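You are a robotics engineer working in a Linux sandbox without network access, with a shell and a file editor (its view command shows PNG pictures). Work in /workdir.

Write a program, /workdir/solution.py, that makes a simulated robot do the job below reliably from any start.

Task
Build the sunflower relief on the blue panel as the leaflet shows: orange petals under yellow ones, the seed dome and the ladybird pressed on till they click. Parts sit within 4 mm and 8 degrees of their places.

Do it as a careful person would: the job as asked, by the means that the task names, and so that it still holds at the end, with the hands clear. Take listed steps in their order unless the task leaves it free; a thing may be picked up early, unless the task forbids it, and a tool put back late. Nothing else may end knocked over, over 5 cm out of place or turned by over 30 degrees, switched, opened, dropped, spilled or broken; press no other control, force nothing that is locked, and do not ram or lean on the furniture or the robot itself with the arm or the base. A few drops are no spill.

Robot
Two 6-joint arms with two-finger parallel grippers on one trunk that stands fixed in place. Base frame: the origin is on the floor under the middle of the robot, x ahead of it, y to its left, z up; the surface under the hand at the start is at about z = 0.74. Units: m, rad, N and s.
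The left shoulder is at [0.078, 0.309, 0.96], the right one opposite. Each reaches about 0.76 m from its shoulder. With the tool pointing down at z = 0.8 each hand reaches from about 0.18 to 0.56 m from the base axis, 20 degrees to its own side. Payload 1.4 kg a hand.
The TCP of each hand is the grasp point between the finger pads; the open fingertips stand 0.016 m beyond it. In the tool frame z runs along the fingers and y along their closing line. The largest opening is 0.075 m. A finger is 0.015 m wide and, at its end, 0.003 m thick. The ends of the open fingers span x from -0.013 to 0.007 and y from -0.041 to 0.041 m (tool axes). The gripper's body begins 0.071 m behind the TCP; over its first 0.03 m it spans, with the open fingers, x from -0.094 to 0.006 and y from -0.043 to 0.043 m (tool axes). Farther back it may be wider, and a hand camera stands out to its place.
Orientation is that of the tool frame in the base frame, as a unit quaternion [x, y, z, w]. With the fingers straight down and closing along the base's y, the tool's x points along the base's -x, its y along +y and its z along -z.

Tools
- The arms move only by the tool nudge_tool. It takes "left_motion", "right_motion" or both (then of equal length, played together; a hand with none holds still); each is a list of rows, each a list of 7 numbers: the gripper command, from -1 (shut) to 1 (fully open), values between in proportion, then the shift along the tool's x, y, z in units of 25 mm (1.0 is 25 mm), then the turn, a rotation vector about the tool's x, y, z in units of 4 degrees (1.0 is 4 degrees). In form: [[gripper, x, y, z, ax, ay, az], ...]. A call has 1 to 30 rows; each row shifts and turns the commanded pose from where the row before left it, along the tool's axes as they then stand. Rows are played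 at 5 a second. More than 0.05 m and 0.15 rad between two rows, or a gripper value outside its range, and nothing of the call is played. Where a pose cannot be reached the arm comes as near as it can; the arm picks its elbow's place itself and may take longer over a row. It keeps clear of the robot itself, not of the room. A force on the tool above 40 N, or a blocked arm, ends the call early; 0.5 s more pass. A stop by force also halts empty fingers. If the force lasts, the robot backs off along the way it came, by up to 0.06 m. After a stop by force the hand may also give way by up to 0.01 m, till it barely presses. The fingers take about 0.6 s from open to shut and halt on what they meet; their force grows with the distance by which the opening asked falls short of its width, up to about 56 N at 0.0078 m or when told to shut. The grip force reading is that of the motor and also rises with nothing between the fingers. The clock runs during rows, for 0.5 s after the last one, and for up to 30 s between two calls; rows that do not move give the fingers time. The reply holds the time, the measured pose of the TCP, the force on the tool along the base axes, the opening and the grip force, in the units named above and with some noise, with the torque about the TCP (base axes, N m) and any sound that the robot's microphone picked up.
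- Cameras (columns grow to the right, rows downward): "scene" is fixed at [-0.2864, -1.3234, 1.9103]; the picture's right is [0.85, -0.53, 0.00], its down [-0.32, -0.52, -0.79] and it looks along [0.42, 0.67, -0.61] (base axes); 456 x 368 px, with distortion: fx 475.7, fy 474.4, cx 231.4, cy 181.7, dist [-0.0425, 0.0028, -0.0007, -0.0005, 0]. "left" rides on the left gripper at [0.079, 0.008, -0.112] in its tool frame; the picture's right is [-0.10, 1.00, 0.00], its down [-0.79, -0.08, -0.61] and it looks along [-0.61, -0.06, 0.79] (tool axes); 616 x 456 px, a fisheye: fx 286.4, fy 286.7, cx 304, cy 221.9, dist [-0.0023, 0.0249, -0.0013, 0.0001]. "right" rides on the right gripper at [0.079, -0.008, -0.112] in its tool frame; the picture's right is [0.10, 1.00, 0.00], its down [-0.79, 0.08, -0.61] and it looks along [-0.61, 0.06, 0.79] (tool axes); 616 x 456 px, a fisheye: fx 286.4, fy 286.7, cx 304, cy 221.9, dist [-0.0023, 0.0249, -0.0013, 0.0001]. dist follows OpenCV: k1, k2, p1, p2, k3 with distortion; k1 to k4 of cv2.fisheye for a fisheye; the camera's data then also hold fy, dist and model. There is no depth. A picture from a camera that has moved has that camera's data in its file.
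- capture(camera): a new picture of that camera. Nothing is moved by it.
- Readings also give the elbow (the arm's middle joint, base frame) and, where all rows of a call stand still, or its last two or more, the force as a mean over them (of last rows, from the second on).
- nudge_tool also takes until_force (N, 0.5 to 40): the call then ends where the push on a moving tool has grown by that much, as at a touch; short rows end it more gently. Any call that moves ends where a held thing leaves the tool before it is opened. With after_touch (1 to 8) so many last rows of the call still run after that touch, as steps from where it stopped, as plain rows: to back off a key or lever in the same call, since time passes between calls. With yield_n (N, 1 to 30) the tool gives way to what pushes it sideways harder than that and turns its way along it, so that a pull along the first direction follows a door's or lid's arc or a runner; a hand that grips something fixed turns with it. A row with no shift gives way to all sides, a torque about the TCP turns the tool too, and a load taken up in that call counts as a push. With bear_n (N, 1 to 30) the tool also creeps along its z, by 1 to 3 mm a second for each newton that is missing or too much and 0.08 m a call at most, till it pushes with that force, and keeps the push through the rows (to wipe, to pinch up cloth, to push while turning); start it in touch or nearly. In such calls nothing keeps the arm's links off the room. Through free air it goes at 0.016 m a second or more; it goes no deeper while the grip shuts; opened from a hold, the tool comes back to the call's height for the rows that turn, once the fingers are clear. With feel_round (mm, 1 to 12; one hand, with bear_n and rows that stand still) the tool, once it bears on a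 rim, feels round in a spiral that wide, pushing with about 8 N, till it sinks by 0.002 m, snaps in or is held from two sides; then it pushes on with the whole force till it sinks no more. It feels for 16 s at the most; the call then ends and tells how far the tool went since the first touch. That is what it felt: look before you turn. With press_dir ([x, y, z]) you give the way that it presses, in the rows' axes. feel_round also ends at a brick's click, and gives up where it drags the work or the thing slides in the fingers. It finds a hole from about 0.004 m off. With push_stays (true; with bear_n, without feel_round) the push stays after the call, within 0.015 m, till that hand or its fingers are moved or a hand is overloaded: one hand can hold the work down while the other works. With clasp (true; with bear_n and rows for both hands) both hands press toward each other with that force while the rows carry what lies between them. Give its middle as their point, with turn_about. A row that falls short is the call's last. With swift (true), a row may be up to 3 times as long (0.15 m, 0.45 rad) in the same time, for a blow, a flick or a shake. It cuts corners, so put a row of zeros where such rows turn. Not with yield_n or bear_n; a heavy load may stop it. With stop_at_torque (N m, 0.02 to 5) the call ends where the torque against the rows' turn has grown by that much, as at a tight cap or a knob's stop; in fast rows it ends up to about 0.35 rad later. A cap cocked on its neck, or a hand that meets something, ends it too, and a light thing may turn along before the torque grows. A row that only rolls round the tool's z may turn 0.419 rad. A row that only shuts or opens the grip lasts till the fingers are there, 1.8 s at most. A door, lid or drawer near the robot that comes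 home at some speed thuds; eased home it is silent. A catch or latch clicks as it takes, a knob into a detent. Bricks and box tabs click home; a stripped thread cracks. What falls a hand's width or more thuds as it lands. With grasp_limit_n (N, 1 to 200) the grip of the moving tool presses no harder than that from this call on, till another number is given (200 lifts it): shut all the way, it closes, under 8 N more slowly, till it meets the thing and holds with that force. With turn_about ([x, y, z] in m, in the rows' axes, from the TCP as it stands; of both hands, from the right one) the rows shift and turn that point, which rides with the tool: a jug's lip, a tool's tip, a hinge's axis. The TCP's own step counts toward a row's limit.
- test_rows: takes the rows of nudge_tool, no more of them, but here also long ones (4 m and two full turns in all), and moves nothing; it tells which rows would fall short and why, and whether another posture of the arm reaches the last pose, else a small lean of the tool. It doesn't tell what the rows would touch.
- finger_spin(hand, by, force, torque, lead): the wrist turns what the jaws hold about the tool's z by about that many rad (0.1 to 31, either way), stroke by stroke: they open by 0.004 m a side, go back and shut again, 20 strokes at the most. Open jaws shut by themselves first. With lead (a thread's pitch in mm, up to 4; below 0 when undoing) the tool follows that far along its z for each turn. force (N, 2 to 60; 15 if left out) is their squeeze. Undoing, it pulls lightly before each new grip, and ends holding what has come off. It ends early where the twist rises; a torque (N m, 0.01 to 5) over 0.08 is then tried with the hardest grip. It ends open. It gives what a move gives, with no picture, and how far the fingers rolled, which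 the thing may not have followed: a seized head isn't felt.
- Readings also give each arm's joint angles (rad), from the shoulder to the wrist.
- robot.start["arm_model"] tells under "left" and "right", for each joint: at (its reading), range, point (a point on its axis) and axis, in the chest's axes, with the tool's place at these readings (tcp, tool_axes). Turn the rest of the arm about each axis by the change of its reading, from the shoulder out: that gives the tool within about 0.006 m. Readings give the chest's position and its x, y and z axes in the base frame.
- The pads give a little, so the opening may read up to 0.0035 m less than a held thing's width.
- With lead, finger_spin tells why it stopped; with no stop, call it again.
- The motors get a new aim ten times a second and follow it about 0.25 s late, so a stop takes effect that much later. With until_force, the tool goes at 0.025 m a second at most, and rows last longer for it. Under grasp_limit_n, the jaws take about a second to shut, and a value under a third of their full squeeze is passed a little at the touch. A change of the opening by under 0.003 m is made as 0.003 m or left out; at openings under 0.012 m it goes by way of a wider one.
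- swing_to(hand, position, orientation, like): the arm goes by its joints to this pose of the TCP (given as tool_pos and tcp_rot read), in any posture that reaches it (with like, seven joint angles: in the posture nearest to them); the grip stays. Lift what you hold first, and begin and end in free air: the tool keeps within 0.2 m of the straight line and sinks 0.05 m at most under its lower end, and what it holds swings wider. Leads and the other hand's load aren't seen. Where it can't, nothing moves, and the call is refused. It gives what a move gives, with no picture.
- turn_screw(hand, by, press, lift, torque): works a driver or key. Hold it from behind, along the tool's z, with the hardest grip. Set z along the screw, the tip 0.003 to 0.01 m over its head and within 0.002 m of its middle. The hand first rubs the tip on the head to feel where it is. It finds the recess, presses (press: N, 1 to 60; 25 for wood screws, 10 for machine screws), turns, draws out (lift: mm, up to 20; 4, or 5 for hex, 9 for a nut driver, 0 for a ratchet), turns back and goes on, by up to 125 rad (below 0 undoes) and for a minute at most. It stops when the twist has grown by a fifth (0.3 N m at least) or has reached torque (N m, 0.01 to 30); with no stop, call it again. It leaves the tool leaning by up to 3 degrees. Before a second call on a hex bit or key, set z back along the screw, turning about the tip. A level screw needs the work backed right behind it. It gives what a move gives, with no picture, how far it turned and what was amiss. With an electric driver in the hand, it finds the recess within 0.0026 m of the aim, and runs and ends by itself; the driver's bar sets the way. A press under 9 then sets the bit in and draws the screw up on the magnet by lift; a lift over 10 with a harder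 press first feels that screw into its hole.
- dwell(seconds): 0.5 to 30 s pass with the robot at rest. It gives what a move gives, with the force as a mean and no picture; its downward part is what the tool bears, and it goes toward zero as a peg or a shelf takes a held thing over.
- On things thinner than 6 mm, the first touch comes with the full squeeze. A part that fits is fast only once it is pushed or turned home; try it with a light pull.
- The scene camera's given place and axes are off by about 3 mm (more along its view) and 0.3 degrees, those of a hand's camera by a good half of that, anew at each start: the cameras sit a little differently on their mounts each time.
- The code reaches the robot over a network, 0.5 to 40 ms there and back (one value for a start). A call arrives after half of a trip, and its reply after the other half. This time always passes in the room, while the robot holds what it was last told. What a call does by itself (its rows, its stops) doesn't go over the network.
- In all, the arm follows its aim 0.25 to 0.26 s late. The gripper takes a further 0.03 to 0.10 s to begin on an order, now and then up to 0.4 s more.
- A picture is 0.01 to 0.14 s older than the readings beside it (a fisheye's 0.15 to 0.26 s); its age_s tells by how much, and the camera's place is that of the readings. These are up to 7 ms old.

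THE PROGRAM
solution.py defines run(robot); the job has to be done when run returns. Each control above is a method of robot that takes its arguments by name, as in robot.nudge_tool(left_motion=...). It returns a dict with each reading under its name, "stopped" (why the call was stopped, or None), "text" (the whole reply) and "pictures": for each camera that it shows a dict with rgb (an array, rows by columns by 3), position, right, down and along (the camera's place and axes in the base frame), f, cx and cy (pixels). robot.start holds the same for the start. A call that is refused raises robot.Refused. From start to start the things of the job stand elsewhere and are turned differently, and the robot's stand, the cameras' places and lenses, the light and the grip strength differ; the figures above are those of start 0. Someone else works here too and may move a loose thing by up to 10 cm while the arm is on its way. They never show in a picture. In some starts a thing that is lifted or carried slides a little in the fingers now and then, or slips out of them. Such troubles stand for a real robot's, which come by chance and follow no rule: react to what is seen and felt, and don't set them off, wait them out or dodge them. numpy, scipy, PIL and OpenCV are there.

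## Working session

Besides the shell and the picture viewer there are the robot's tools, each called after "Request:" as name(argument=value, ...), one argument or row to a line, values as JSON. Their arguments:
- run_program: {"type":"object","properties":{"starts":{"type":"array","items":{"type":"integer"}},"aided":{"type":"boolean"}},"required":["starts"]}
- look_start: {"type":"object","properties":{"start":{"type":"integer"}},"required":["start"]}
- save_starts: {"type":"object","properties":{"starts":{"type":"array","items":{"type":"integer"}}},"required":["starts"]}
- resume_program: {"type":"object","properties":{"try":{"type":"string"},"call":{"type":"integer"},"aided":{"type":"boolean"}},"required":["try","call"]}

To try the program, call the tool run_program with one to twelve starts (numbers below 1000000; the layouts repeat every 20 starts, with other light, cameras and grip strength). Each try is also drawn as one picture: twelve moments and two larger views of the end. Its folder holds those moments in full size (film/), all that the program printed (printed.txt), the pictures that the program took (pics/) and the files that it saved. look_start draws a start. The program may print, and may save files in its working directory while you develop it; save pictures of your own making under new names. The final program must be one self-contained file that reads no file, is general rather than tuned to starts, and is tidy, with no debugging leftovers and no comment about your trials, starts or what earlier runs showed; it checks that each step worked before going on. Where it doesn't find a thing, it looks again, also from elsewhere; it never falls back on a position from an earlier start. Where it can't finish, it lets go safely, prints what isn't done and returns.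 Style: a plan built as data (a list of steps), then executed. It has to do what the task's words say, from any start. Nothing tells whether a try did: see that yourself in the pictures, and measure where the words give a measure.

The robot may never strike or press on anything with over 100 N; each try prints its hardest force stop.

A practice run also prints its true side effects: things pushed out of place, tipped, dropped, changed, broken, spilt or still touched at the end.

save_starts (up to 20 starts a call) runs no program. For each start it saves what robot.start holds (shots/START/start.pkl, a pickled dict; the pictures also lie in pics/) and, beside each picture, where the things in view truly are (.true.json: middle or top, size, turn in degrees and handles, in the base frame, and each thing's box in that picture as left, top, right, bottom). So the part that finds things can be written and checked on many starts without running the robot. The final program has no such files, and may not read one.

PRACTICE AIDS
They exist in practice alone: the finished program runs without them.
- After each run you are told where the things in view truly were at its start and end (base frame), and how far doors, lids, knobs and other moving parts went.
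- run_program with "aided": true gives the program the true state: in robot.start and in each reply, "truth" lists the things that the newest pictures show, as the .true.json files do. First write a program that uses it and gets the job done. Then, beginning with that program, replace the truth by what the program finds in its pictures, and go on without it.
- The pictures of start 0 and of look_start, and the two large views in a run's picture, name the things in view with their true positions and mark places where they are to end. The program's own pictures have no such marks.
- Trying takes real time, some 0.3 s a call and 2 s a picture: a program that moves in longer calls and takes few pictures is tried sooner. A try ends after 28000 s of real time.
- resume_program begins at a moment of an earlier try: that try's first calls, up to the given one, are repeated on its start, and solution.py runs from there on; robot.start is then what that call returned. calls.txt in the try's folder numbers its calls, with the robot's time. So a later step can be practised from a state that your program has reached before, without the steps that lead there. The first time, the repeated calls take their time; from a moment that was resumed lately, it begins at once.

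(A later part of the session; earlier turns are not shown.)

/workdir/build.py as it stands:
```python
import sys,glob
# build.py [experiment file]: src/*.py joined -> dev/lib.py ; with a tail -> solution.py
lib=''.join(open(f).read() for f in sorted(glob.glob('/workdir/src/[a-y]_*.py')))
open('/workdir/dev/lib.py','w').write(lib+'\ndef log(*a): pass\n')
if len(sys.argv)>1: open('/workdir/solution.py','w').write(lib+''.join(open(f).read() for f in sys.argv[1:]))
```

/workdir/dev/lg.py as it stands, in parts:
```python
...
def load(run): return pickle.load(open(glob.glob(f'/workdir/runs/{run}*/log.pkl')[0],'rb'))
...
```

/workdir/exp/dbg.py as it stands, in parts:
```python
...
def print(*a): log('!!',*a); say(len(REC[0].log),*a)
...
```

View /workdir/start0/pics/000_scene.png

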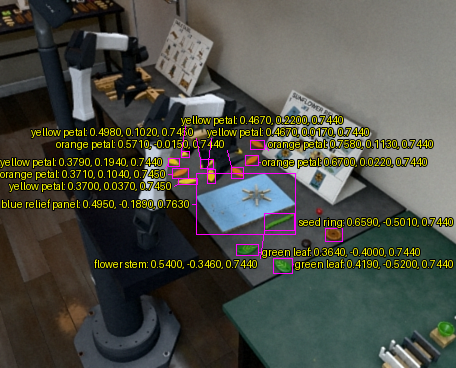

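```bash
cd /workdir && cat exp/e6.py; ls runs/016_start2; cat runs/016_start2/log.txt | cut -c1-200 | grep -v '^[0-9]* panel' | head -150
```

```text
def job(robot):
    b=Builder(robot); b.survey(); bench=b.bench; bench.map_clutter(); step=PLAN[2]; kind=step.kind; rng=np.random.default_rng(1)
    seats=[Thing(kind,p) for p in step.seats]; P=Planner(bench,kind,seats); opts=[]
    for th in bench.at_hand(kind):
        takes=P.holds(th.pose,Terrain(bench,but=th))
        for seat in seats:
            for way,(t,l) in enumerate(zip(takes,P.holds(bench.panel.pose@seat.pose,P.terrain,SNUG))):
                if t.cost<1 and l.cost<1 and grazing(l.grip)<.7: opts.append((abs(l.arm.readings(l.pose@l.grip)[2]-.9),th,t,seat,l))
    _,th,take,seat,leave=min(opts,key=lambda o:o[0]); arm=take.arm; goal=seat.pose; peg=8
    say('arm',arm.side,'elbow',arm.readings(leave.pose@leave.grip)[2],'tilt',np.arcsin(-leave.grip[2,0])/DEG,'at',leave.pose[:2,3])
    b.pick(th,take); b.hover(step,goal); R={}
    tool=lambda h,x=0,y=0,yaw=0: b.panel@goal@flat(x,y,h,yaw)@b.held.grip
    def spiral(radius,n,turns=2.5):
        a=np.arange(1,n+1)/n; return radius*a[:,None]*np.c_[1.3*np.cos(a*turns*2*np.pi),np.sin(a*turns*2*np.pi)]
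    for trial in range(24):
        name=('deep','tap','roll','feel')[trial%4]
        if trial%4==0: a=rng.uniform(0,6.28); off=np.array([2*np.cos(a),1.3*np.sign(np.sin(a))])
        arm.move(tool(peg+19),tool(peg+13),stride=6); b.sight(kind,goal); lag=arm.lag
        for _ in range(2):
            arm.move(tool(peg+11,*off),tool(peg+5,*off),stride=5,lag=lag); m=b.sight(kind,goal)[0]; lag=(lag+arm.lag)/2
        lag=arm.lag; deep=peg-8; out=[]
        arm.move(tool(deep if name!='feel' else peg-1,*off),stride=2.5,lag=lag,rest=3)
        for k in range(3):
            m=b.sight(kind,goal)[0]; out.append(m.round(1))
            if m[2]<peg-2.2 or k==2: break
            if name=='deep': arm.move(*[tool(deep,*(off+s)) for s in spiral((4,6)[k],26)],tool(deep,*off),lag=lag,rest=3)
            if name=='tap': arm.move(*[tool(deep+3-4*(-1)**(i//2),*(off+s)) for i,s in enumerate(spiral((3,4.5)[k],52))],tool(deep,*off),lag=lag,rest=3)
            if name=='roll': arm.move(*[tool(deep,*(off+s*[1,.5]),yaw=-s[1]*1.2) for s in spiral((3,4.5)[k],26)],tool(deep,*off),lag=lag,rest=3)
            if name=='feel':
                r=robot.nudge_tool(**{arm.side+'_motion':[arm.row(arm.aim)]*3},bear_n=5,feel_round=4,press_dir=(arm.aim[:3,:3].T@[0,0,-1]).tolist()); arm.take(r); arm.aim=arm.read
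                log('feel',[l for l in r['text'].split('\n') if not l.startswith(('left_','right_','chest'))])
        R.setdefault(name,[]).append(len(out)-1 if m[2]<peg-2.2 else 9)
        log('TRIAL',name,off,*out,'pivot',six(take.grip@inv(b.held.grip))[4].round(1))
        p=arm.pose; arm.move(raised(p,12),raised(p,28),stride=6)
        if name=='feel': arm.restate_aim()
        if trial%4==3: say(R)
calls.txt
film
film.png
log.pkl
log.txt
pics
printed.txt
solution.py
39 down [ 1.6  2.   0.4  0.1 -0.1  0.2] [0.3 0.5 3.1]
43 hand [-2.3  0.2 -1.2 -0.7 -0.6 -0.9] 0.93 90 29.5
45 hand [-2.3 -0.1 -1.  -1.  -0.3 -0.6] 0.88 84 29.5
47 hand [-2.2  0.1 -0.9 -0.3 -0.7  0.2] 0.74 67 29.5
47 slid? [-2.7 -0.1 -0.8 -0.8 -0.1 -0.3] 0.79 77
49 hand [-2.1 -0.  -1.3 -0.4 -0.7 -0. ] 0.91 84 29.5
49 miss [ 2.6 -1.  24.6] 0.97 999 [-1.4 -0.4  0.6]
51 hand [-2.6 -0.1 -1.3 -0.8 -0.5 -0.3] 0.94 75 29.5
51 miss [ 0.1 -0.3 12.1] 0.97 1069 [0.7 0.1 0.5]
53 hand [-2.6 -0.1 -1.3 -0.3 -0.2 -0.3] 0.93 67 29.5
53 miss [-0.6 -1.2 11. ] 0.97 1073 [-0.8 -0.4  0.8]
55 hand [-2.6 -0.1 -1.3 -0.8 -0.1 -0.3] 0.89 59 29.5
55 miss [-1.1 -0.6  6.6] 0.97 1095 [-2.1 -1.6  3.4]
57 hand [-2.5 -0.2 -1.3 -0.3  1.  -0.1] 0.91 50 29.5
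57 miss [-3.3 -0.2  7.1] 0.97 1107 [2.6 1.1 3.1]
59 hand [-3.1  0.  -1.4 -0.5  0.5 -0.5] 0.89 48 29.5
59 miss [-4.   0.9  6.5] 0.98 1123 [2.4 1.2 3.3]
59 TRIAL deep [-2.  -1.3] [-1.1 -0.6  6.6] [-3.3 -0.2  7.1] [-4.   0.9  6.5] pivot 0.5
62 hand [-2.3 -0.1 -1.5 -0.3  0.5 -0.2] 0.91 83 29.5
62 miss [ 1.2 -1.6 20.6] 0.97 1014 [0.9 0.7 0.5]
64 hand [-2.7 -0.  -1.4 -0.5  0.3 -0.4] 0.96 78 29.5
64 miss [-0.3  0.5 15.1] 0.98 1065 [0.1 0.  0.9]
66 hand [-2.7 -0.1 -1.5 -0.4  0.2 -0.4] 0.9 75 29.5
66 miss [-0.3  0.4 13.9] 0.97 1066 [-0.7 -0.7  1. ]
68 hand [-2.4 -0.1 -1.4 -0.2  0.9 -0.1] 0.92 55 29.5
68 miss [ 0.1 -1.4  5.8] 0.95 1100 [ 0.5 -0.7  3. ]
71 hand [-2.3 -0.1 -1.5 -0.1  1.3 -0.2] 0.82 42 29.4
71 miss [ 1.7 -0.2 -1. ] 0.95 1135 [2.4 1.  1.8]
71 TRIAL tap [-2.  -1.3] [ 0.1 -1.4  5.8] [ 1.7 -0.2 -1. ] pivot 1.3
74 hand [-2.5  0.  -1.4 -0.4  0.9 -0.3] 0.94 81 29.4
74 miss [ 0.6 -0.8 20.1] 0.98 1034 [ 0.5 -0.   0.5]
76 hand [-2.6 -0.1 -1.5 -0.3  1.1 -0.3] 0.88 66 29.5
76 miss [-1.7 -1.4 14.6] 0.97 1073 [0.1 0.4 0.5]
78 hand [-2.9 -0.  -1.5 -0.4  0.6 -0.4] 0.94 73 29.5
78 miss [-2.4 -0.1 14.8] 0.97 1070 [0.1 0.3 0.4]
80 hand [-2.5 -0.1 -1.5 -0.2  1.9 -0.1] 0.87 52 29.5
80 miss [-1.2 -1.2  6.8] 0.96 1101 [1.  0.6 3.5]
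82 hand [-2.9 -0.  -1.6 -0.4  2.3 -0.4] 0.91 50 29.5
82 miss [-1.2  1.   6.3] 0.98 1119 [2.4 1.2 3.8]
84 hand [-3.1  0.1 -1.8 -0.5  2.9 -0.5] 0.88 46 29.4
84 miss [-1.8  1.2  5.8] 0.97 1107 [2.7 1.3 3.3]
84 TRIAL roll [-2.  -1.3] [-1.2 -1.2  6.8] [-1.2  1.   6.3] [-1.8  1.2  5.8] pivot 2.9
87 hand [-2.3  0.  -1.8 -0.2  3.3 -0.1] 0.89 77 29.4
87 miss [ 1.  -1.5 22.1] 0.97 1016 [-1.3 -0.4  0.2]
89 hand [-3.1  0.1 -1.7 -0.2  3.3 -0.5] 0.95 69 29.4
89 miss [-0.5 -0.4 13.6] 0.98 1087 [-0.6 -0.2  1.3]
91 hand [-3.   0.  -1.8 -0.3  3.3 -0.5] 0.91 62 29.4
91 miss [-0.  -1.5 11.3] 0.96 1068 [-0.1 -0.3  0.9]
93 hand [-2.9  0.  -1.8 -0.2  3.7 -0.3] 0.95 57 29.4
93 miss [-0.1 -1.5  8.8] 0.96 1091 [-1.6 -0.7  0.1]
94 feel ['time: 179.7', "right joints allow a turn about the tool's z of: [0.0, -4.189]", 'the right tool went since the first touch: [-0.0001, -0.0004, 0.0003]']
95 hand [-2.9  0.1 -1.5 -0.4  2.2 -0.9] 0.89 34 29.4
95 miss [ 1.7  0.6 -1.7] 0.95 1132 [-0.4 -0.3  6.8]
95 TRIAL feel [-2.  -1.3] [-0.1 -1.5  8.8] [ 1.7  0.6 -1.7] pivot 2.2
99 hand [-2.5 -0.  -1.6 -0.5  2.1 -0.3] 0.89 74 29.4
99 miss [-0.5 -2.  18.7] 0.96 1034 [-2.3 -0.9  0.3]
101 hand [-2.5 -0.1 -1.6 -0.2  2.4 -0.3] 0.88 73 29.4
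101 miss [ 3.3 -1.8 14.4] 0.97 1050 [1.1 0.5 0.2]
103 hand [-2.8  0.  -1.6 -0.3  1.5 -0.5] 0.9 73 29.4
103 miss [ 2.1  0.8 15.7] 0.98 1050 [0.7 1.1 0.5]
105 hand [-2.8 -0.  -1.5 -0.4  2.7 -0.5] 0.85 53 29.4
105 miss [2.  0.2 4.2] 0.96 1105 [0.4 0.6 1.2]
105 TRIAL deep [ 1.9 -1.3] [2.  0.2 4.2] pivot 2.7
108 hand [-2.   0.1 -1.5 -0.3  2.1 -0.2] 0.84 73 29.4
108 miss [ 2.5  1.1 23.3] 0.98 999 [-0.9 -0.8  1.1]
110 hand [-2.6 -0.1 -1.6 -0.2  2.6 -0.4] 0.93 75 29.4
110 miss [ 3.  -1.7 13. ] 0.97 1060 [0.6 0.  0.5]
112 hand [-2.9 -0.  -1.7 -0.6  2.1 -0.6] 0.9 73 29.4
112 miss [ 2.1 -0.2 13.6] 0.96 1049 [0.4 0.1 1. ]
114 hand [-2.6 -0.1 -1.6 -0.   2.9 -0.4] 0.85 44 29.4
114 miss [ 2.1 -0.1  1.3] 0.95 1122 [-0.6  0.   1. ]
114 TRIAL tap [ 1.9 -1.3] [ 2.1 -0.1  1.3] pivot 2.9
117 hand [-2.1  0.  -1.5 -0.5  2.1 -0. ] 0.8 72 29.4
117 miss [ 0.9  0.1 23.9] 0.98 1014 [-1.  -0.7  0.8]
119 hand [-2.8 -0.1 -1.8 -0.3  3.6 -0.6] 0.87 68 29.4
119 miss [ 1.9 -1.9 14.1] 0.97 1054 [-0.9  0.1  0.9]
121 hand [-2.8 -0.  -1.8 -0.1  3.5 -0.6] 0.91 73 29.4
121 miss [ 3.5 -1.1 12.2] 0.97 1065 [-0.5 -0.2  0.6]
123 hand [-2.9 -0.  -1.8 -0.5  3.7 -0.7] 0.88 53 29.4
123 miss [ 2.9 -0.5  4.6] 0.96 1106 [0.4 0.6 1.8]
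123 TRIAL roll [ 1.9 -1.3] [ 2.9 -0.5  4.6] pivot 3.7
126 hand [-2.   0.2 -1.4 -0.4  2.9  0.5] 0.72 66 29.4
126 slid? [-3.  -0.  -1.  -0.5  4.1  0. ] 0.85 76
126 miss [ 2.  -0.1 23.7] 0.98 1007 [ 0.1 -0.1  0.7]
128 hand [-2.9  0.  -1.7 -0.2  3.8 -0.5] 0.94 74 29.4
128 miss [ 1.2 -0.8 14.2] 0.96 1054 [-0.1  0.2  0.7]
130 hand [-2.8  0.  -1.8 -0.2  3.7 -0.5] 0.92 71 29.4
130 miss [ 2.2 -1.5 12.6] 0.97 1060 [-0.3  0.2  0.5]
132 hand [-2.8  0.  -1.8 -0.3  3.9 -0.7] 0.88 52 29.4
132 miss [ 3.  -2.   6.7] 0.96 1096 [-2.7 -1.4  0.7]
133 feel ['time: 241.6', "right joints allow a turn about the tool's z of: [0.0, -4.014]", 'the right tool went since the first touch: [-0.0001, -0.0002, 0.0003]']
134 hand [-3.2 -0.  -1.5 -0.4  2.  -0.8] 0.93 40 29.4
134 miss [ 1.5  0.3 -1.7] 0.96 1139 [-0.5  0.5  6.9]
134 TRIAL feel [ 1.9 -1.3] [ 3.  -2.   6.7] [ 1.5  0.3 -1.7] pivot 2.0
138 hand [-2.4 -0.  -1.6 -0.8  1.7 -0.7] 0.87 77 29.4
138 miss [ 2.7  1.1 19.4] 0.98 1022 [0.6 0.4 0.3]
140 hand [-2.8 -0.1 -1.6 -0.8  1.8 -0.8] 0.93 77 29.4
140 miss [ 2.7  0.8 14.4] 0.97 1047 [0.6 0.8 0.3]
142 hand [-2.8 -0.  -1.4 -0.5  1.9 -0.7] 0.95 77 29.4
142 miss [ 2.4  1.9 14.4] 0.98 1057 [0.9 0.5 0.8]
144 hand [-2.8 -0.  -1.5 -0.6  2.4 -0.8] 0.91 61 29.4
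144 miss [2.5 0.8 4.7] 0.97 1117 [-3.1 -0.8  1.8]
144 TRIAL deep [1.2 1.3] [2.5 0.8 4.7] pivot 2.4
147 hand [-2.1  0.1 -1.4 -0.5  1.5 -0.2] 0.81 75 29.4
147 miss [ 3.   0.8 23.5] 0.97 994 [-0.4 -0.5  0.4]
149 hand [-2.8 -0.  -1.5 -0.7  1.7 -0.9] 0.94 72 29.4
149 miss [ 2.3  1.1 12.5] 0.98 1075 [0.  0.  0.2]
151 hand [-2.8 -0.  -1.5 -0.7  2.3 -0.7] 0.93 71 29.4
151 miss [ 2.6 -0.9 10. ] 0.96 1076 [0.3 0.5 0. ]
153 hand [-2.8  0.1 -1.5 -0.8  2.1 -0.9] 0.94 60 29.4
153 miss [2.1 2.9 6.1] 0.97 1107 [-0.6 -0.4  2.6]
156 hand [-3.1  0.1 -1.7 -0.6  3.9 -1.2] 0.93 54 29.3
156 miss [-0.6  2.1  6.1] 0.97 1109 [1.5 1.2 2.9]
159 hand [-3.  -0.  -1.7 -0.5  4.3 -3.2] 0.56 32 29.4
159 slid? [-2.7  0.2 -2.5 -0.8  8.9 -1.5] 0.98 53
159 miss [2.3 0.8 4.1] 0.96 1115 [2.6 1.3 2. ]
159 TRIAL tap [1.2 1.3] [2.1 2.9 6.1] [-0.6  2.1  6.1] [2.3 0.8 4.1] pivot 8.9
162 hand [ 0.6 -0.1  0.4 -0.1 -0.7  1. ] 0.82 63 29.4
162 miss [ 1.8  0.2 23.1] 0.97 1005 [-1.6 -1.2  0.7]
164 hand [-0.3 -0.1  0.  -0.1 -1.2  0.1] 0.92 61 29.4
164 miss [ 1.   1.  12.3] 0.96 1066 [-0.6  0.1  0.6]
166 hand [-0.4 -0.1  0.1  0.1 -0.6 -0.1] 0.94 59 29.4
166 miss [ 1.4  0.1 10. ] 0.95 1067 [-0.9  0.   0.3]
168 hand [-0.4 -0.1  0.2 -0.1 -0.2 -0.1] 0.94 46 29.4
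168 miss [2.8 1.2 4.4] 0.94 1098 [-1.5 -0.6  0.9]
168 TRIAL roll [1.2 1.3] [2.8 1.2 4.4] pivot 8.7
171 hand [ 0.5 -0.2  0.3 -0.2 -0.4  0.7] 0.84 64 29.4
171 miss [ 3.  -0.3 22.9] 0.97 1002 [-0.5 -0.7  0.9]
173 hand [-0.2 -0.   0.2  0.1 -1.  -0.1] 0.87 59 29.4
173 miss [ 1.8  1.4 13.6] 0.97 1066 [0.1 0.2 0.7]
175 hand [-0.2 -0.1  0.1  0.  -1.  -0.3] 0.88 60 29.4
175 miss [ 1.4  1.8 13.1] 0.96 1053 [-1.7 -0.7  1.3]
177 hand [-0.3 -0.1  0.1  0.2 -0.6 -0.7] 0.95 56 29.4
177 miss [2.3 0.7 7.3] 0.96 1101 [-0.6  0.2  0.6]
178 feel ['time: 327.5', "right joints allow a turn about the tool's z of: [0.0, -4.189]", 'the right tool went since the first touch: [-0.0001, -0.0002, 0.0002]']
179 hand [-0.3 -0.1  0.4 -0.1 -2.  -0.8] 0.94 30 29.4
179 miss [ 2.5  0.9 -2. ] 0.93 1133 [-0.3  0.7  6.8]
179 TRIAL feel [1.2 1.3] [2.3 0.7 7.3] [ 2.5  0.9 -2. ] pivot 6.8
183 hand [ 0.5 -0.2  0.5 -0.5 -2.   0.1] 0.78 61 29.4
183 miss [ 1.4  0.6 20.9] 0.96 1019 [0.9 0.6 0.5]
185 hand [ 0.4 -0.2  0.5 -0.4 -2.  -0.2] 0.93 68 29.4
185 miss [ 2.7 -2.1 14.5] 0.96 1059 [-0.4 -0.   0.2]
187 hand [ 0.3 -0.2  0.4 -0.5 -2.  -0.2] 0.93 68 29.4
187 miss [ 2.8 -1.2 13.5] 0.96 1066 [0.6 0.3 0.9]
189 hand [-0.1 -0.2  0.4 -0.2 -1.9 -0.5] 0.94 49 29.4
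189 miss [ 2.1 -0.1  4.4] 0.95 1100 [-0.3 -0.1  0.5]
189 TRIAL deep [ 1.9 -1.3] [ 2.1 -0.1  4.4] pivot 6.9
192 hand [ 0.7 -0.2  0.5 -0.7 -2.7  0. ] 0.86 71 29.4
192 miss [ 2.7 -0.2 22.9] 0.97 995 [-0.9 -0.7  0.6]
194 hand [ 0.2 -0.1  0.4 -0.1 -2.3 -0.4] 0.89 66 29.4
```

```bash
cd /workdir && cat dev/p1.py dev/sv.py dev/ed.py dev/lg.py dev/rp.py dev/ds.py
```

```text
from sv import *
import lib
for s in sys.argv[1:]:
    t=time.time(); B=bench(s); out=[]
    seen = Counter(x.thing for x in B.sightings)
    B.accounted = [B.panel, *(thing for kind in PARTS for thing in B.likeliest(kind)[:kind.count] if seen[thing] > 1)]
    B.kit_area = np.vstack([apply(B.panel.pose, PANEL.points), *(thing.pose[:3, 3] for thing in B.accounted)])
    B.map_clutter(); im=mapimg(B)
    for step in PLAN:
        kind=step.kind; seats=[Thing(kind,p) for p in step.seats]; out.append('\n  '+kind.name[:6]+':')
        for n in range(16):
            if not seats: break
            m=Planner(B,kind,seats).next_move()
            if m is None: out.append(f'NONE({len(B.at_hand(kind))})'); break
            tilt=round(np.arcsin(-m.take.grip[2,0])/DEG)
            if m.action!='seat' or m.cost>1.5: out.append(f'{m.action[0]}{m.take.arm.side[0].upper()}{tilt}[{m.take.cost:.1f}+{m.leave.cost:.1f}]')
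            B.loose.remove(m.thing)
            if m.action=='seat': seats.remove(m.leave.seat); B.add_to_relief(kind,m.leave.seat.pose)
            else:
                th=Thing(kind,m.leave.pose); th.evidence=999; B.loose.append(th)
                c=lambda P:tuple((np.array([759-130,499-70])-Terrain.cells(P[:3,3])[::-1]).round().astype(int).tolist()); cv2.arrowedLine(im,c(m.take.pose),c(m.leave.pose),(255,255,255) if m.action=='relay' else (0,0,255),1,tipLength=.05)
                if m.action=='drag': out.append(f'{m.take.pose[:2,3].round()}>{m.leave.pose[:2,3].round()}')
    print(s,f'{time.time()-t:.0f}s',' '.join(out).replace('\n  ','| '),flush=True)
    cv2.putText(im,s,(5,25),0,.9,(0,255,255),2); cv2.imwrite(f'/tmp/map{s}.png',im)
# caches studied surveys
from m8 import *
import os
def bench(name):
    f=f'/tmp/B_{name}.pkl'
    if not os.path.exists(f):
        p=path(int(name)) if name.isdigit() else glob.glob(f'../runs/{name}/log.pkl')[0]
        robot,arms,B,views=surveyed(p); B.study(views)
        for a in arms: a.robot=None
        class P(pickle.Pickler):
            def persistent_id(s,o): return o.name if isinstance(o,Kind) else 'relief' if o is PANEL.model else None
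        P(open(f,'wb')).dump(B)
    class U(pickle.Unpickler):
        def persistent_load(s,n): return PANEL.model if n=='relief' else K[n]
    return U(open(f,'rb')).load()
def mapimg(B):
    h=Terrain(B).heights; im=cv2.applyColorMap((np.sqrt((h-740).clip(0,250)/250)*255).astype(np.uint8),cv2.COLORMAP_JET)
    return np.transpose(im,(1,0,2))[::-1,::-1][70:430,130:730].copy()
if __name__=='__main__':
    for n in sys.argv[1:]: bench(n)
def sub(f,a,b):
    f='/workdir/src/'+{'a':'a_geom','b':'b_models','c':'c_vision','d':'d_arm','e':'e_world','f':'f_plan','g':'g_build'}[f]+'.py'
    s=open(f).read(); assert s.count(a)==1,(f,a[:80],s.count(a)); open(f,'w').write(s.replace(a,b))
def cut(f,a,z,b):
    """replace from a up to (not including) z"""
    f='/workdir/src/'+{'a':'a_geom','b':'b_models','c':'c_vision','d':'d_arm','e':'e_world','f':'f_plan','g':'g_build'}[f]+'.py'
    s=open(f).read(); assert s.count(a)==1,(f,a[:80],s.count(a)); i=s.index(a); j=s.index(z,i+1) if z else len(s); open(f,'w').write(s[:i]+b+s[j:])
from ds import *
import glob
def load(run): return pickle.load(open(glob.glob(f'/workdir/runs/{run}*/log.pkl')[0],'rb'))
if __name__=='__main__':
    st,log=load(sys.argv[1])
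    for i in range(int(sys.argv[2]),int(sys.argv[3])):
        n,k,r=log[i]
        side='left' if 'left_motion' in k or k.get('hand')=='left' or k.get('camera')=='left' else 'right'
        if n=='capture': print(i,'capture',side); continue
        rows=k.get(side+'_motion',[])
        extra={a:b for a,b in r.items() if not a.startswith(('left','right','chest','truth','pict','text','time')) and b is not None}
        extra.update({a:b for a,b in r.items() if 'short' in a or 'reach' in a})
        print(i,n[:5],side,len(rows),round(r['time'],1),np.array(r[side+'_tool_pos'])*1e3,np.array(r[side+'_joint angles'])[[0,1,3,4,5,6]],r[side+'_ft_force'],round(r[side+'_width']*1e3,1),extra)
# replay a logged run through the current solution up to a call; returns the builder. Calls are matched by index.
import sys,pickle,glob,importlib.util,numpy as np,cv2
class Done(BaseException): pass
class Play:
    Refused=RuntimeError
    def __init__(s,start,log,stop): s.start,s.log,s.i,s.stop=start,log,0,stop
    def __getattr__(s,n):
        def f(**k):
            if s.i>=s.stop: raise Done
            m,kk,r=s.log[s.i]; assert m==n,(s.i,m,n); s.i+=1; return r
        return f
def module(run):
    d=glob.glob(f'/workdir/runs/{run}')[0]; spec=importlib.util.spec_from_file_location('sol',d+'/solution.py'); S=importlib.util.module_from_spec(spec); sys.modules['sol']=S; spec.loader.exec_module(S); return S,d
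def states(run,calls):
    """state at the given captures of a run, by replaying with that run's own program"""
    S,d=module(run); start,log=pickle.load(open(d+'/log.pkl','rb')); R=Play(start,log,max(calls)+1); out={}; Bs=[]
    S.log=S.print=lambda *a:None
    init=S.Builder.__init__; look=S.Arm.look
    def i2(s,r): init(s,r); Bs.append(s)
    def l2(a):
        i=R.i; v=look(a); b=Bs[0]
        if i in calls: out[i]=dict(pic=log[i][2]['pictures'][a.side],gain=a.gain,cam=v.cam,tool=v.tool,width=v.width,panel=b.panel,bpanel=b.bench.panel and b.bench.panel.pose,grip=b.held and b.held.grip,
            relief=[(s.points,s.colour,s.traced) for s in b.bench.relief.solids],loose=[(t.kind.name,t.pose) for t in b.bench.loose],truth=log[i][2].get('truth'))
        return v
    S.Builder.__init__=i2; S.Arm.look=l2
    try: S.job(R)
    except Done: pass
    except AssertionError as e: print('diverged',e)
    return out
if __name__=='__main__':
    pickle.dump(states(sys.argv[1],set(range(2000))),open(f'/tmp/S_{sys.argv[1]}.pkl','wb'))
from lib import *
import pickle,time,sys
np.set_printoptions(precision=2,suppress=True,linewidth=170)
par5,poses5=pickle.load(open('/workdir/dev/cal5.pkl','rb'))
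def tpose(t):
    if 'panel' in t['name']: return flat(t['centre'][0]*1e3,t['centre'][1]*1e3,752,t['yaw']+90)
    return flat(t['centre'][0]*1e3,t['centre'][1]*1e3,740,t['yaw']+90*('stem' in t['name']))
def dataset(s):
    st,L=pickle.load(open(f'/workdir/runs/005_start{s}/log.pkl','rb'))
    P=tpose([t for t in st['truth'] if 'panel' in t['name']][0]); out=[]
    for i,(r,k) in enumerate(L):
        v=View(k['pictures']['right']); v.read=v.cam; v.cam=P@inv(poses5[s,i]); v.r=r; out.append(v)
    return st,P,out
def tile(v,M,w=(45,25),sc=7,g=1.3):
    gx,gy=np.meshgrid(np.arange(-w[0],w[0],1/sc),np.arange(w[1],-w[1],-1/sc)); return np.clip(sample(v.rgb,v.project(apply(M,np.stack([gx,gy,0*gx],-1))),cv2.INTER_CUBIC)*g,0,255).astype(np.uint8)[...,::-1].copy()
def crop(v,p,r=25,sc=6,gam=.7,pts=None):
    u=v.project(np.array(p,float)); M=np.array([[1/sc,0,u[0]-r],[0,1/sc,u[1]-r]])
    im=cv2.warpAffine(v.rgb,M,(2*r*sc,2*r*sc),flags=cv2.INTER_CUBIC|cv2.WARP_INVERSE_MAP)
    im=(255*(im.clip(0,255)/255)**gam).astype(np.uint8)[...,::-1].copy()
    if pts is not None:
        for q in (v.project(pts)-u+r)*sc: cv2.circle(im,(int(round(q[0])),int(round(q[1]))),1,(255,0,255),-1)
    return im[::-1,::-1]
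def mont(tiles,n,out='/workdir/v/a.png'):
    tiles=list(tiles)
    while len(tiles)%n: tiles.append(tiles[0]*0)
    cv2.imwrite(out,np.vstack([np.hstack(tiles[i:i+n]) for i in range(0,len(tiles),n)]))
def handmask(v):
    cv2.fillPoly(v.free,[np.array([[222,165],[242,165],[232,295],[362,300],[362,178],[385,178],[485,300],[430,456],[170,456],[105,300]])],0)
class Replay:
    def __init__(s,path): s.start,s.log=pickle.load(open(path,'rb')); s.i=0
    def __getattr__(s,n):
        def f(**k):
            while s.log[s.i][0]!=n: s.i+=1
            s.i+=1; return s.log[s.i-1][2]
        return f
def surveyed(path):
    robot=Replay(path); arms=[Arm(robot,s) for s in ('right','left')]; B=Bench(arms); views=[]
    for n,k,r in robot.log:
        if len(views)==(16 if path.split("/")[-2]>"013" else 13 if path.split("/")[-2]>"011" else 12): break
        if n=='nudge_tool':
            for a in arms: a.take(r)
        if n=='capture': views.append(arms[k['camera']=='left'].look())
    return robot,arms,B,views
```

```bash
cd /workdir/dev && python ../build.py && (python p1.py 2 3 4 5 > /tmp/o1.txt & python p1.py 10 13 16 0 > /tmp/o2.txt; wait; cat /tmp/o1.txt /tmp/o2.txt) && python -c "
import cv2,numpy as np
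ims=[cv2.imread(f'/tmp/map{s}.png') for s in (2,3,4,5,10,13,16,0)]
cv2.imwrite('/workdir/v/a.png',np.vstack([np.hstack(ims[i:i+2]) for i in range(0,8,2)]))"
```

```text
2 21s | stem: | leaf: | orange: rL0[0.1+1.5] rL-10[0.2+1.7] rL30[0.2+2.5] dL50[0.4+0.4] [713. 158.]>[613. 158.] dL35[0.2+0.2] [613. 158.]>[573. 158.] rL20[0.2+3.2] sR40[0.3+1.7] | yellow: rL0[0.0+1.1] NONE(1) | seed r: | seed d: | ladybi:
3 22s | stem: | leaf: | orange: rL0[0.0+1.3] rL-30[0.2+1.6] dL20[0.4+0.5] [614. 329.]>[614. 269.] rL20[0.4+1.6] dL35[0.9+0.0] [416. 304.]>[426. 287.] rL0[0.0+2.1] | yellow: rL0[0.0+1.1] rL0[0.0+1.2] NONE(1) | seed r: | seed d: | ladybi:
4 17s | stem: | leaf: | orange: rL-10[0.1+1.8] rR40[0.3+2.3] dL20[0.4+0.3] [588. 129.]>[502.  79.] NONE(1) | yellow: rL40[0.4+1.5] dL0[2.1+8.7] [746. 151.]>[727. 156.] NONE(1) | seed r: | seed d: | ladybi:
5 19s | stem: | leaf: | orange: rR-10[0.1+1.1] rL-20[0.2+1.6] dL0[1.4+3.0] [550. 200.]>[531. 204.] dL0[0.8+0.2] [531. 204.]>[491. 135.] rL0[0.1+2.1] | yellow: rL-20[0.2+1.2] rL30[0.2+1.3] rL-20[0.3+1.6] | seed r: | seed d: | ladybi:
10 16s | stem: | leaf: | orange: rL0[0.1+1.3] rL-30[0.3+1.7] rL40[0.5+2.4] NONE(0) | yellow: rL0[0.1+1.1] dR50[1.0+0.2] [519. 216.]>[479. 147.] rL0[0.0+2.1] | seed r: | seed d: | ladybi:
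13 22s | stem: | leaf: | orange: rL0[0.0+1.3] rR-10[0.1+1.5] rL-30[0.2+1.7] | yellow: rL0[0.1+1.1] dR20[1.5+0.2] [219. 191.]>[236. 181.] rL-20[0.2+1.2] NONE(1) | seed r: | seed d: | ladybi:
16 18s | stem: | leaf: NONE(1) | orange: rR-10[0.1+1.6] rL-30[0.2+1.7] | yellow: rL30[0.2+1.3] dL50[0.4+0.4] [663.  10.]>[577.  60.] rL-30[4.6+1.3] | seed r: | seed d: | ladybi:
0 36s | stem: | leaf: | orange: rL40[0.3+1.7] rL40[0.7+1.9] dL20[0.1+0.2] [552. 212.]>[522. 160.] rL40[0.3+2.4] dL50[0.3+0.4] [661.  25.]>[592. -15.] sR30[0.7+0.9] dL0[2.8+7.6] [749. 116.]>[691. 132.] dL50[0.3+4.6] [691. 132.]>[569.  62.] dL35[0.2+0.3] [569.  62.]>[552.  72.] rL30[0.3+1.7] | yellow: rL0[0.0+1.1] rL30[0.2+1.4] dL35[0.3+0.4] [642. 130.]>[522. 130.] rL10[0.1+1.7] | seed r: rR40[0.3+1.4] | seed d: | ladybi: rR40[0.4+1.3]
```

```bash
cd /workdir && python - <<'E'
import pickle,numpy as np
st,log=pickle.load(open('runs/016_start2/log.pkl','rb'))
last=None
for i,(n,k,r) in enumerate([('s',{},st)]+log):
    for t in r.get('truth') or []:
        if 'panel' in t['name']:
            c=np.array(t['centre'])*1e3
            if last is None or np.abs(c-last).max()>1.5: print(i,n,c,t['yaw']); last=c
E
grep -n TRIAL runs/016_start*/log.txt | grep feel | cut -c1-220; grep -h feel runs/016_start2/log.txt | grep -v TRIAL| cut -c1-330
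```

```text
0 s [ 466. -124.  763.] -91.0
35 nudge_tool [ 411. -120.  763.] -91.0
runs/016_start0/log.txt:93:92 TRIAL feel [-2.  -1.3] [-1.7 -0.7  6.1] [-1.1  0.4 -1.5] pivot 10.7
runs/016_start14/log.txt:86:84 TRIAL feel [-2.  -1.3] [-2.9 -1.2  7.1] [ 0.3  0.2 -2.4] pivot 6.1
runs/016_start14/log.txt:147:125 TRIAL feel [ 1.9 -1.3] [4.1 0.6 8.2] [4.6 1.3 7.3] [4.8 0.9 7. ] pivot 17.6
runs/016_start14/log.txt:206:166 TRIAL feel [1.2 1.3] [-0.1  1.3  5.8] [ 0.4  0.5 -0.3] pivot 21.3
runs/016_start14/log.txt:273:209 TRIAL feel [ 1.9 -1.3] [ 0.8 -1.4  7.2] [ 3.8  0.2 -1.4] pivot 24.9
runs/016_start14/log.txt:331:248 TRIAL feel [-0.8  1.3] [-1.6  0.6  6.5] [ 3.8  0.2 -2.6] pivot 26.2
runs/016_start14/log.txt:393:289 TRIAL feel [-1.8  1.3] [-2.3  0.8  6.8] [ 4.  -0.  -2.7] pivot 27.0
runs/016_start2/log.txt:104:95 TRIAL feel [-2.  -1.3] [-0.1 -1.5  8.8] [ 1.7  0.6 -1.7] pivot 2.2
runs/016_start2/log.txt:161:134 TRIAL feel [ 1.9 -1.3] [ 3.  -2.   6.7] [ 1.5  0.3 -1.7] pivot 2.0
runs/016_start2/log.txt:224:179 TRIAL feel [1.2 1.3] [2.3 0.7 7.3] [ 2.5  0.9 -2. ] pivot 6.8
runs/016_start2/log.txt:280:218 TRIAL feel [ 1.9 -1.3] [ 2.4 -1.5  8.1] [ 2.2  0.2 -1.6] pivot 7.0
94 feel ['time: 179.7', "right joints allow a turn about the tool's z of: [0.0, -4.189]", 'the right tool went since the first touch: [-0.0001, -0.0004, 0.0003]']
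133 feel ['time: 241.6', "right joints allow a turn about the tool's z of: [0.0, -4.014]", 'the right tool went since the first touch: [-0.0001, -0.0002, 0.0003]']
178 feel ['time: 327.5', "right joints allow a turn about the tool's z of: [0.0, -4.189]", 'the right tool went since the first touch: [-0.0001, -0.0002, 0.0002]']
217 feel ['time: 374.6', "right joints allow a turn about the tool's z of: [0.0, -4.189]", 'the right tool went since the first touch: [0.002, 0.0, -0.0073]', 'stopped in row 3 (right hand): it sank and bears again, or is held from two sides; the commanded pose is now the measured one']
```

View /workdir/v/a.png

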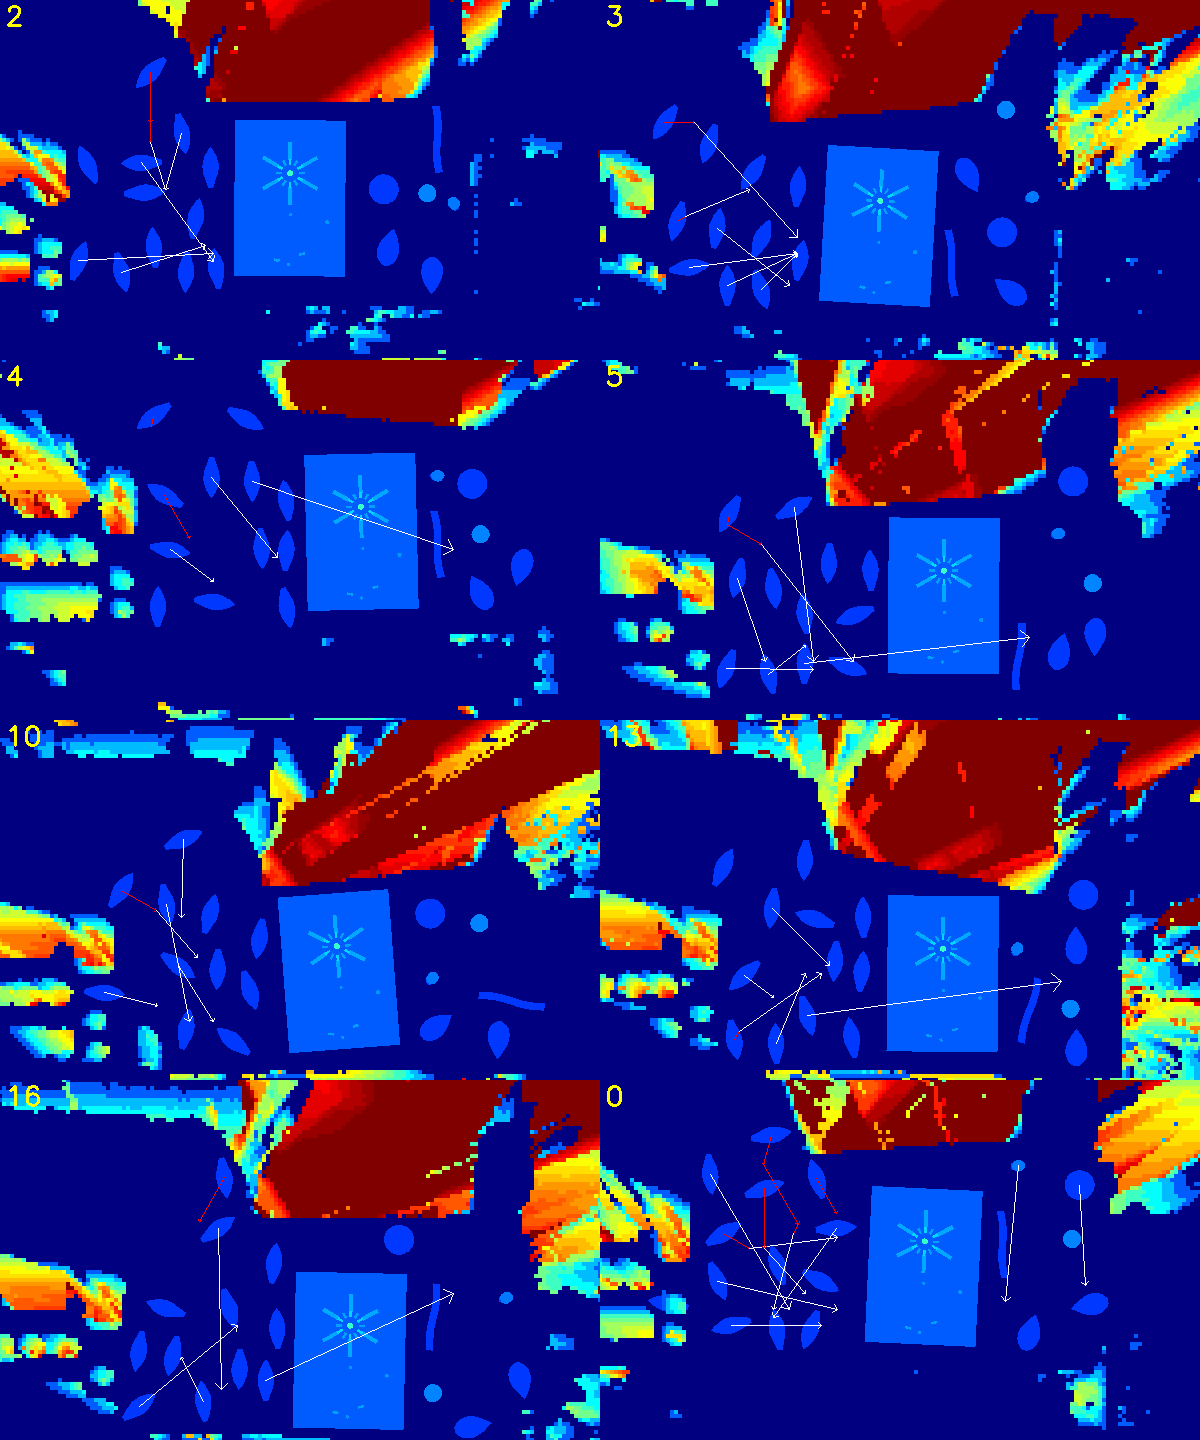

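```bash
cd /workdir/dev && python lg.py 016_start2 90 99 | cut -c1-250; python lg.py 016_start2 215 222 | cut -c1-250; python - <<'E'
import pickle
st,log=pickle.load(open('/workdir/runs/016_start2/log.pkl','rb'))
print(log[93][1]); print(log[93][2]['text']); print({k:v for k,v in log[93][2].items() if k not in('text','truth','pictures')})
print(log[93][2]['truth'][:3])
E
```

```text
90 capture right
91 nudge right 5 160.3 [ 455.3 -174.   779.5] [0.36 0.83 1.46 1.02 1.93 1.95] [-1.3, 0.4, 0.5] 29.4 {}
92 capture right
93 nudge right 3 179.7 [ 456.8 -175.   768.2] [0.36 0.82 1.52 0.93 1.95 1.94] [-4.7, -2.6, 8.7] 29.4 {'the right tool went since the first touch': [-0.0001, -0.0004, 0.0003]}
94 capture right
95 nudge right 9 182.2 [ 456.1 -176.9  773.7] [0.36 0.81 1.51 0.96 1.95 1.95] [0.4, -0.6, -1.4] 29.4 {}
96 swing right 0 182.9 [ 456.6 -176.4  773.5] [0.36 0.81 1.51 0.95 1.95 1.95] [0.0, -0.2, -0.1] 29.4 {}
97 nudge right 9 185.3 [ 455.9 -174.5  789.9] [0.35 0.81 1.46 1.04 1.93 1.93] [-1.8, -1.3, -0.5] 29.4 {}
98 capture right
215 capture right
216 nudge right 3 374.6 [ 456.7 -175.2  770.1] [0.39 0.86 1.45 1.01 2.   1.96] [1.4, -0.3, 0.6] 29.4 {'stopped': 'stopped in row 3 (right hand): it sank and bears again, or is held from two sides; the commanded pose is now the measured one', 'the rig
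217 capture right
218 nudge right 9 377.1 [ 456.7 -174.9  790.8] [0.39 0.83 1.42 1.08 2.   1.96] [-0.3, -0.9, -1.8] 29.4 {}
219 swing right 0 377.8 [ 456.8 -175.2  790.5] [0.38 0.83 1.42 1.08 2.   1.96] [-0.8, -0.1, -0.2] 29.4 {}
220 nudge right 6 379.6 [ 456.5 -174.7  792.3] [0.38 0.83 1.42 1.09 2.   1.96] [0.9, -0.4, 0.0] 29.4 {}
221 capture right
{'right_motion': [[-1.0, 0.0, 0.0, 0.0, 0.0, 0.0, 0.0], [-1.0, 0.0, 0.0, 0.0, 0.0, 0.0, 0.0], [-1.0, 0.0, 0.0, 0.0, 0.0, 0.0, 0.0]], 'bear_n': 5, 'feel_round': 4, 'press_dir': [0.38666359981330467, 0.020167527917469973, 0.9220002881762644]}
time: 179.7
left_tool_pos: [0.2666, 0.4735, 0.9812]
left_tcp_rot: [-0.34, 0.94, -0.002, -0.001]
left_ft_force: [0.0, 0.4, 0.3]
left_mean force: [-0.1, -0.11, 0.04]
left_torque: [0.01, 0.0, -0.04]
left_width: 0.075
left_grasp_force: 0.1
left_joint angles: [-0.698, 0.162, 0.0, 1.646, 1.339, 1.569, -0.005]
left_elbow: [0.108, 0.3398, 1.2209]
right_tool_pos: [0.4568, -0.175, 0.7682]
right_tcp_rot: [0.687, 0.699, -0.134, 0.147]
right_ft_force: [-4.7, -2.6, 8.7]
right_mean force: [-0.38, -0.27, 6.81]
right_torque: [0.08, 0.05, -0.05]
right_width: 0.0294
right_grasp_force: 59.8
right_joint angles: [0.361, 0.82, 0.0, 1.522, 0.927, 1.95, 1.939]
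right_elbow: [0.2591, -0.225, 1.14]
right joints allow a turn about the tool's z of: [0.0, -4.189]
the right tool went since the first touch: [-0.0001, -0.0004, 0.0003]
chest position: [-0.0001, -0.0001, 0.9598]
chest axes: [[1.0, 0.0, 0.0001], [0.0, 1.0, 0.0], [-0.0001, 0.0, 1.0]]
{'stopped': None, 'time': 179.7, 'left_tool_pos': [0.2666, 0.4735, 0.9812], 'left_tcp_rot': [-0.34, 0.94, -0.002, -0.001], 'left_ft_force': [0.0, 0.4, 0.3], 'left_mean force': [-0.1, -0.11, 0.04], 'left_torque': [0.01, 0.0, -0.04], 'left_width': 0.075, 'left_grasp_force': 0.1, 'left_joint angles': [-0.698, 0.162, 0.0, 1.646, 1.339, 1.569, -0.005], 'left_elbow': [0.108, 0.3398, 1.2209], 'right_tool_pos': [0.4568, -0.175, 0.7682], 'right_tcp_rot': [0.687, 0.699, -0.134, 0.147], 'right_ft_force': [-4.7, -2.6, 8.7], 'right_mean force': [-0.38, -0.27, 6.81], 'right_torque': [0.08, 0.05, -0.05], 'right_width': 0.0294, 'right_grasp_force': 59.8, 'right_joint angles': [0.361, 0.82, 0.0, 1.522, 0.927, 1.95, 1.939], 'right_elbow': [0.2591, -0.225, 1.14], "right joints allow a turn about the tool's z of": [0.0, -4.189], 'the right tool went since the first touch': [-0.0001, -0.0004, 0.0003], 'chest position': [-0.0001, -0.0001, 0.9598], 'chest axes': [[1.0, 0.0, 0.0001], [0.0, 1.0, 0.0], [-0.0001, 0.0, 1.0]]}
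[{'name': 'blue relief panel', 'centre': [0.411, -0.12, 0.763], 'size': [0.22, 0.31, 0.046], 'yaw': -91.0, 'tilt': 0, 'foot_top_z': [0.74, 0.786]}, {'name': 'orange petal', 'centre': [0.46, -0.174, 0.757], 'size': [0.08, 0.031, 0.009], 'yaw': -90.0, 'tilt': 2, 'foot_top_z': [0.752, 0.762]}, {'name': 'orange petal', 'centre': [0.478, 0.165, 0.744], 'size': [0.08, 0.031, 0.009], 'yaw': -88.0, 'tilt': 0, 'foot_top_z': [0.74, 0.749]}]
```

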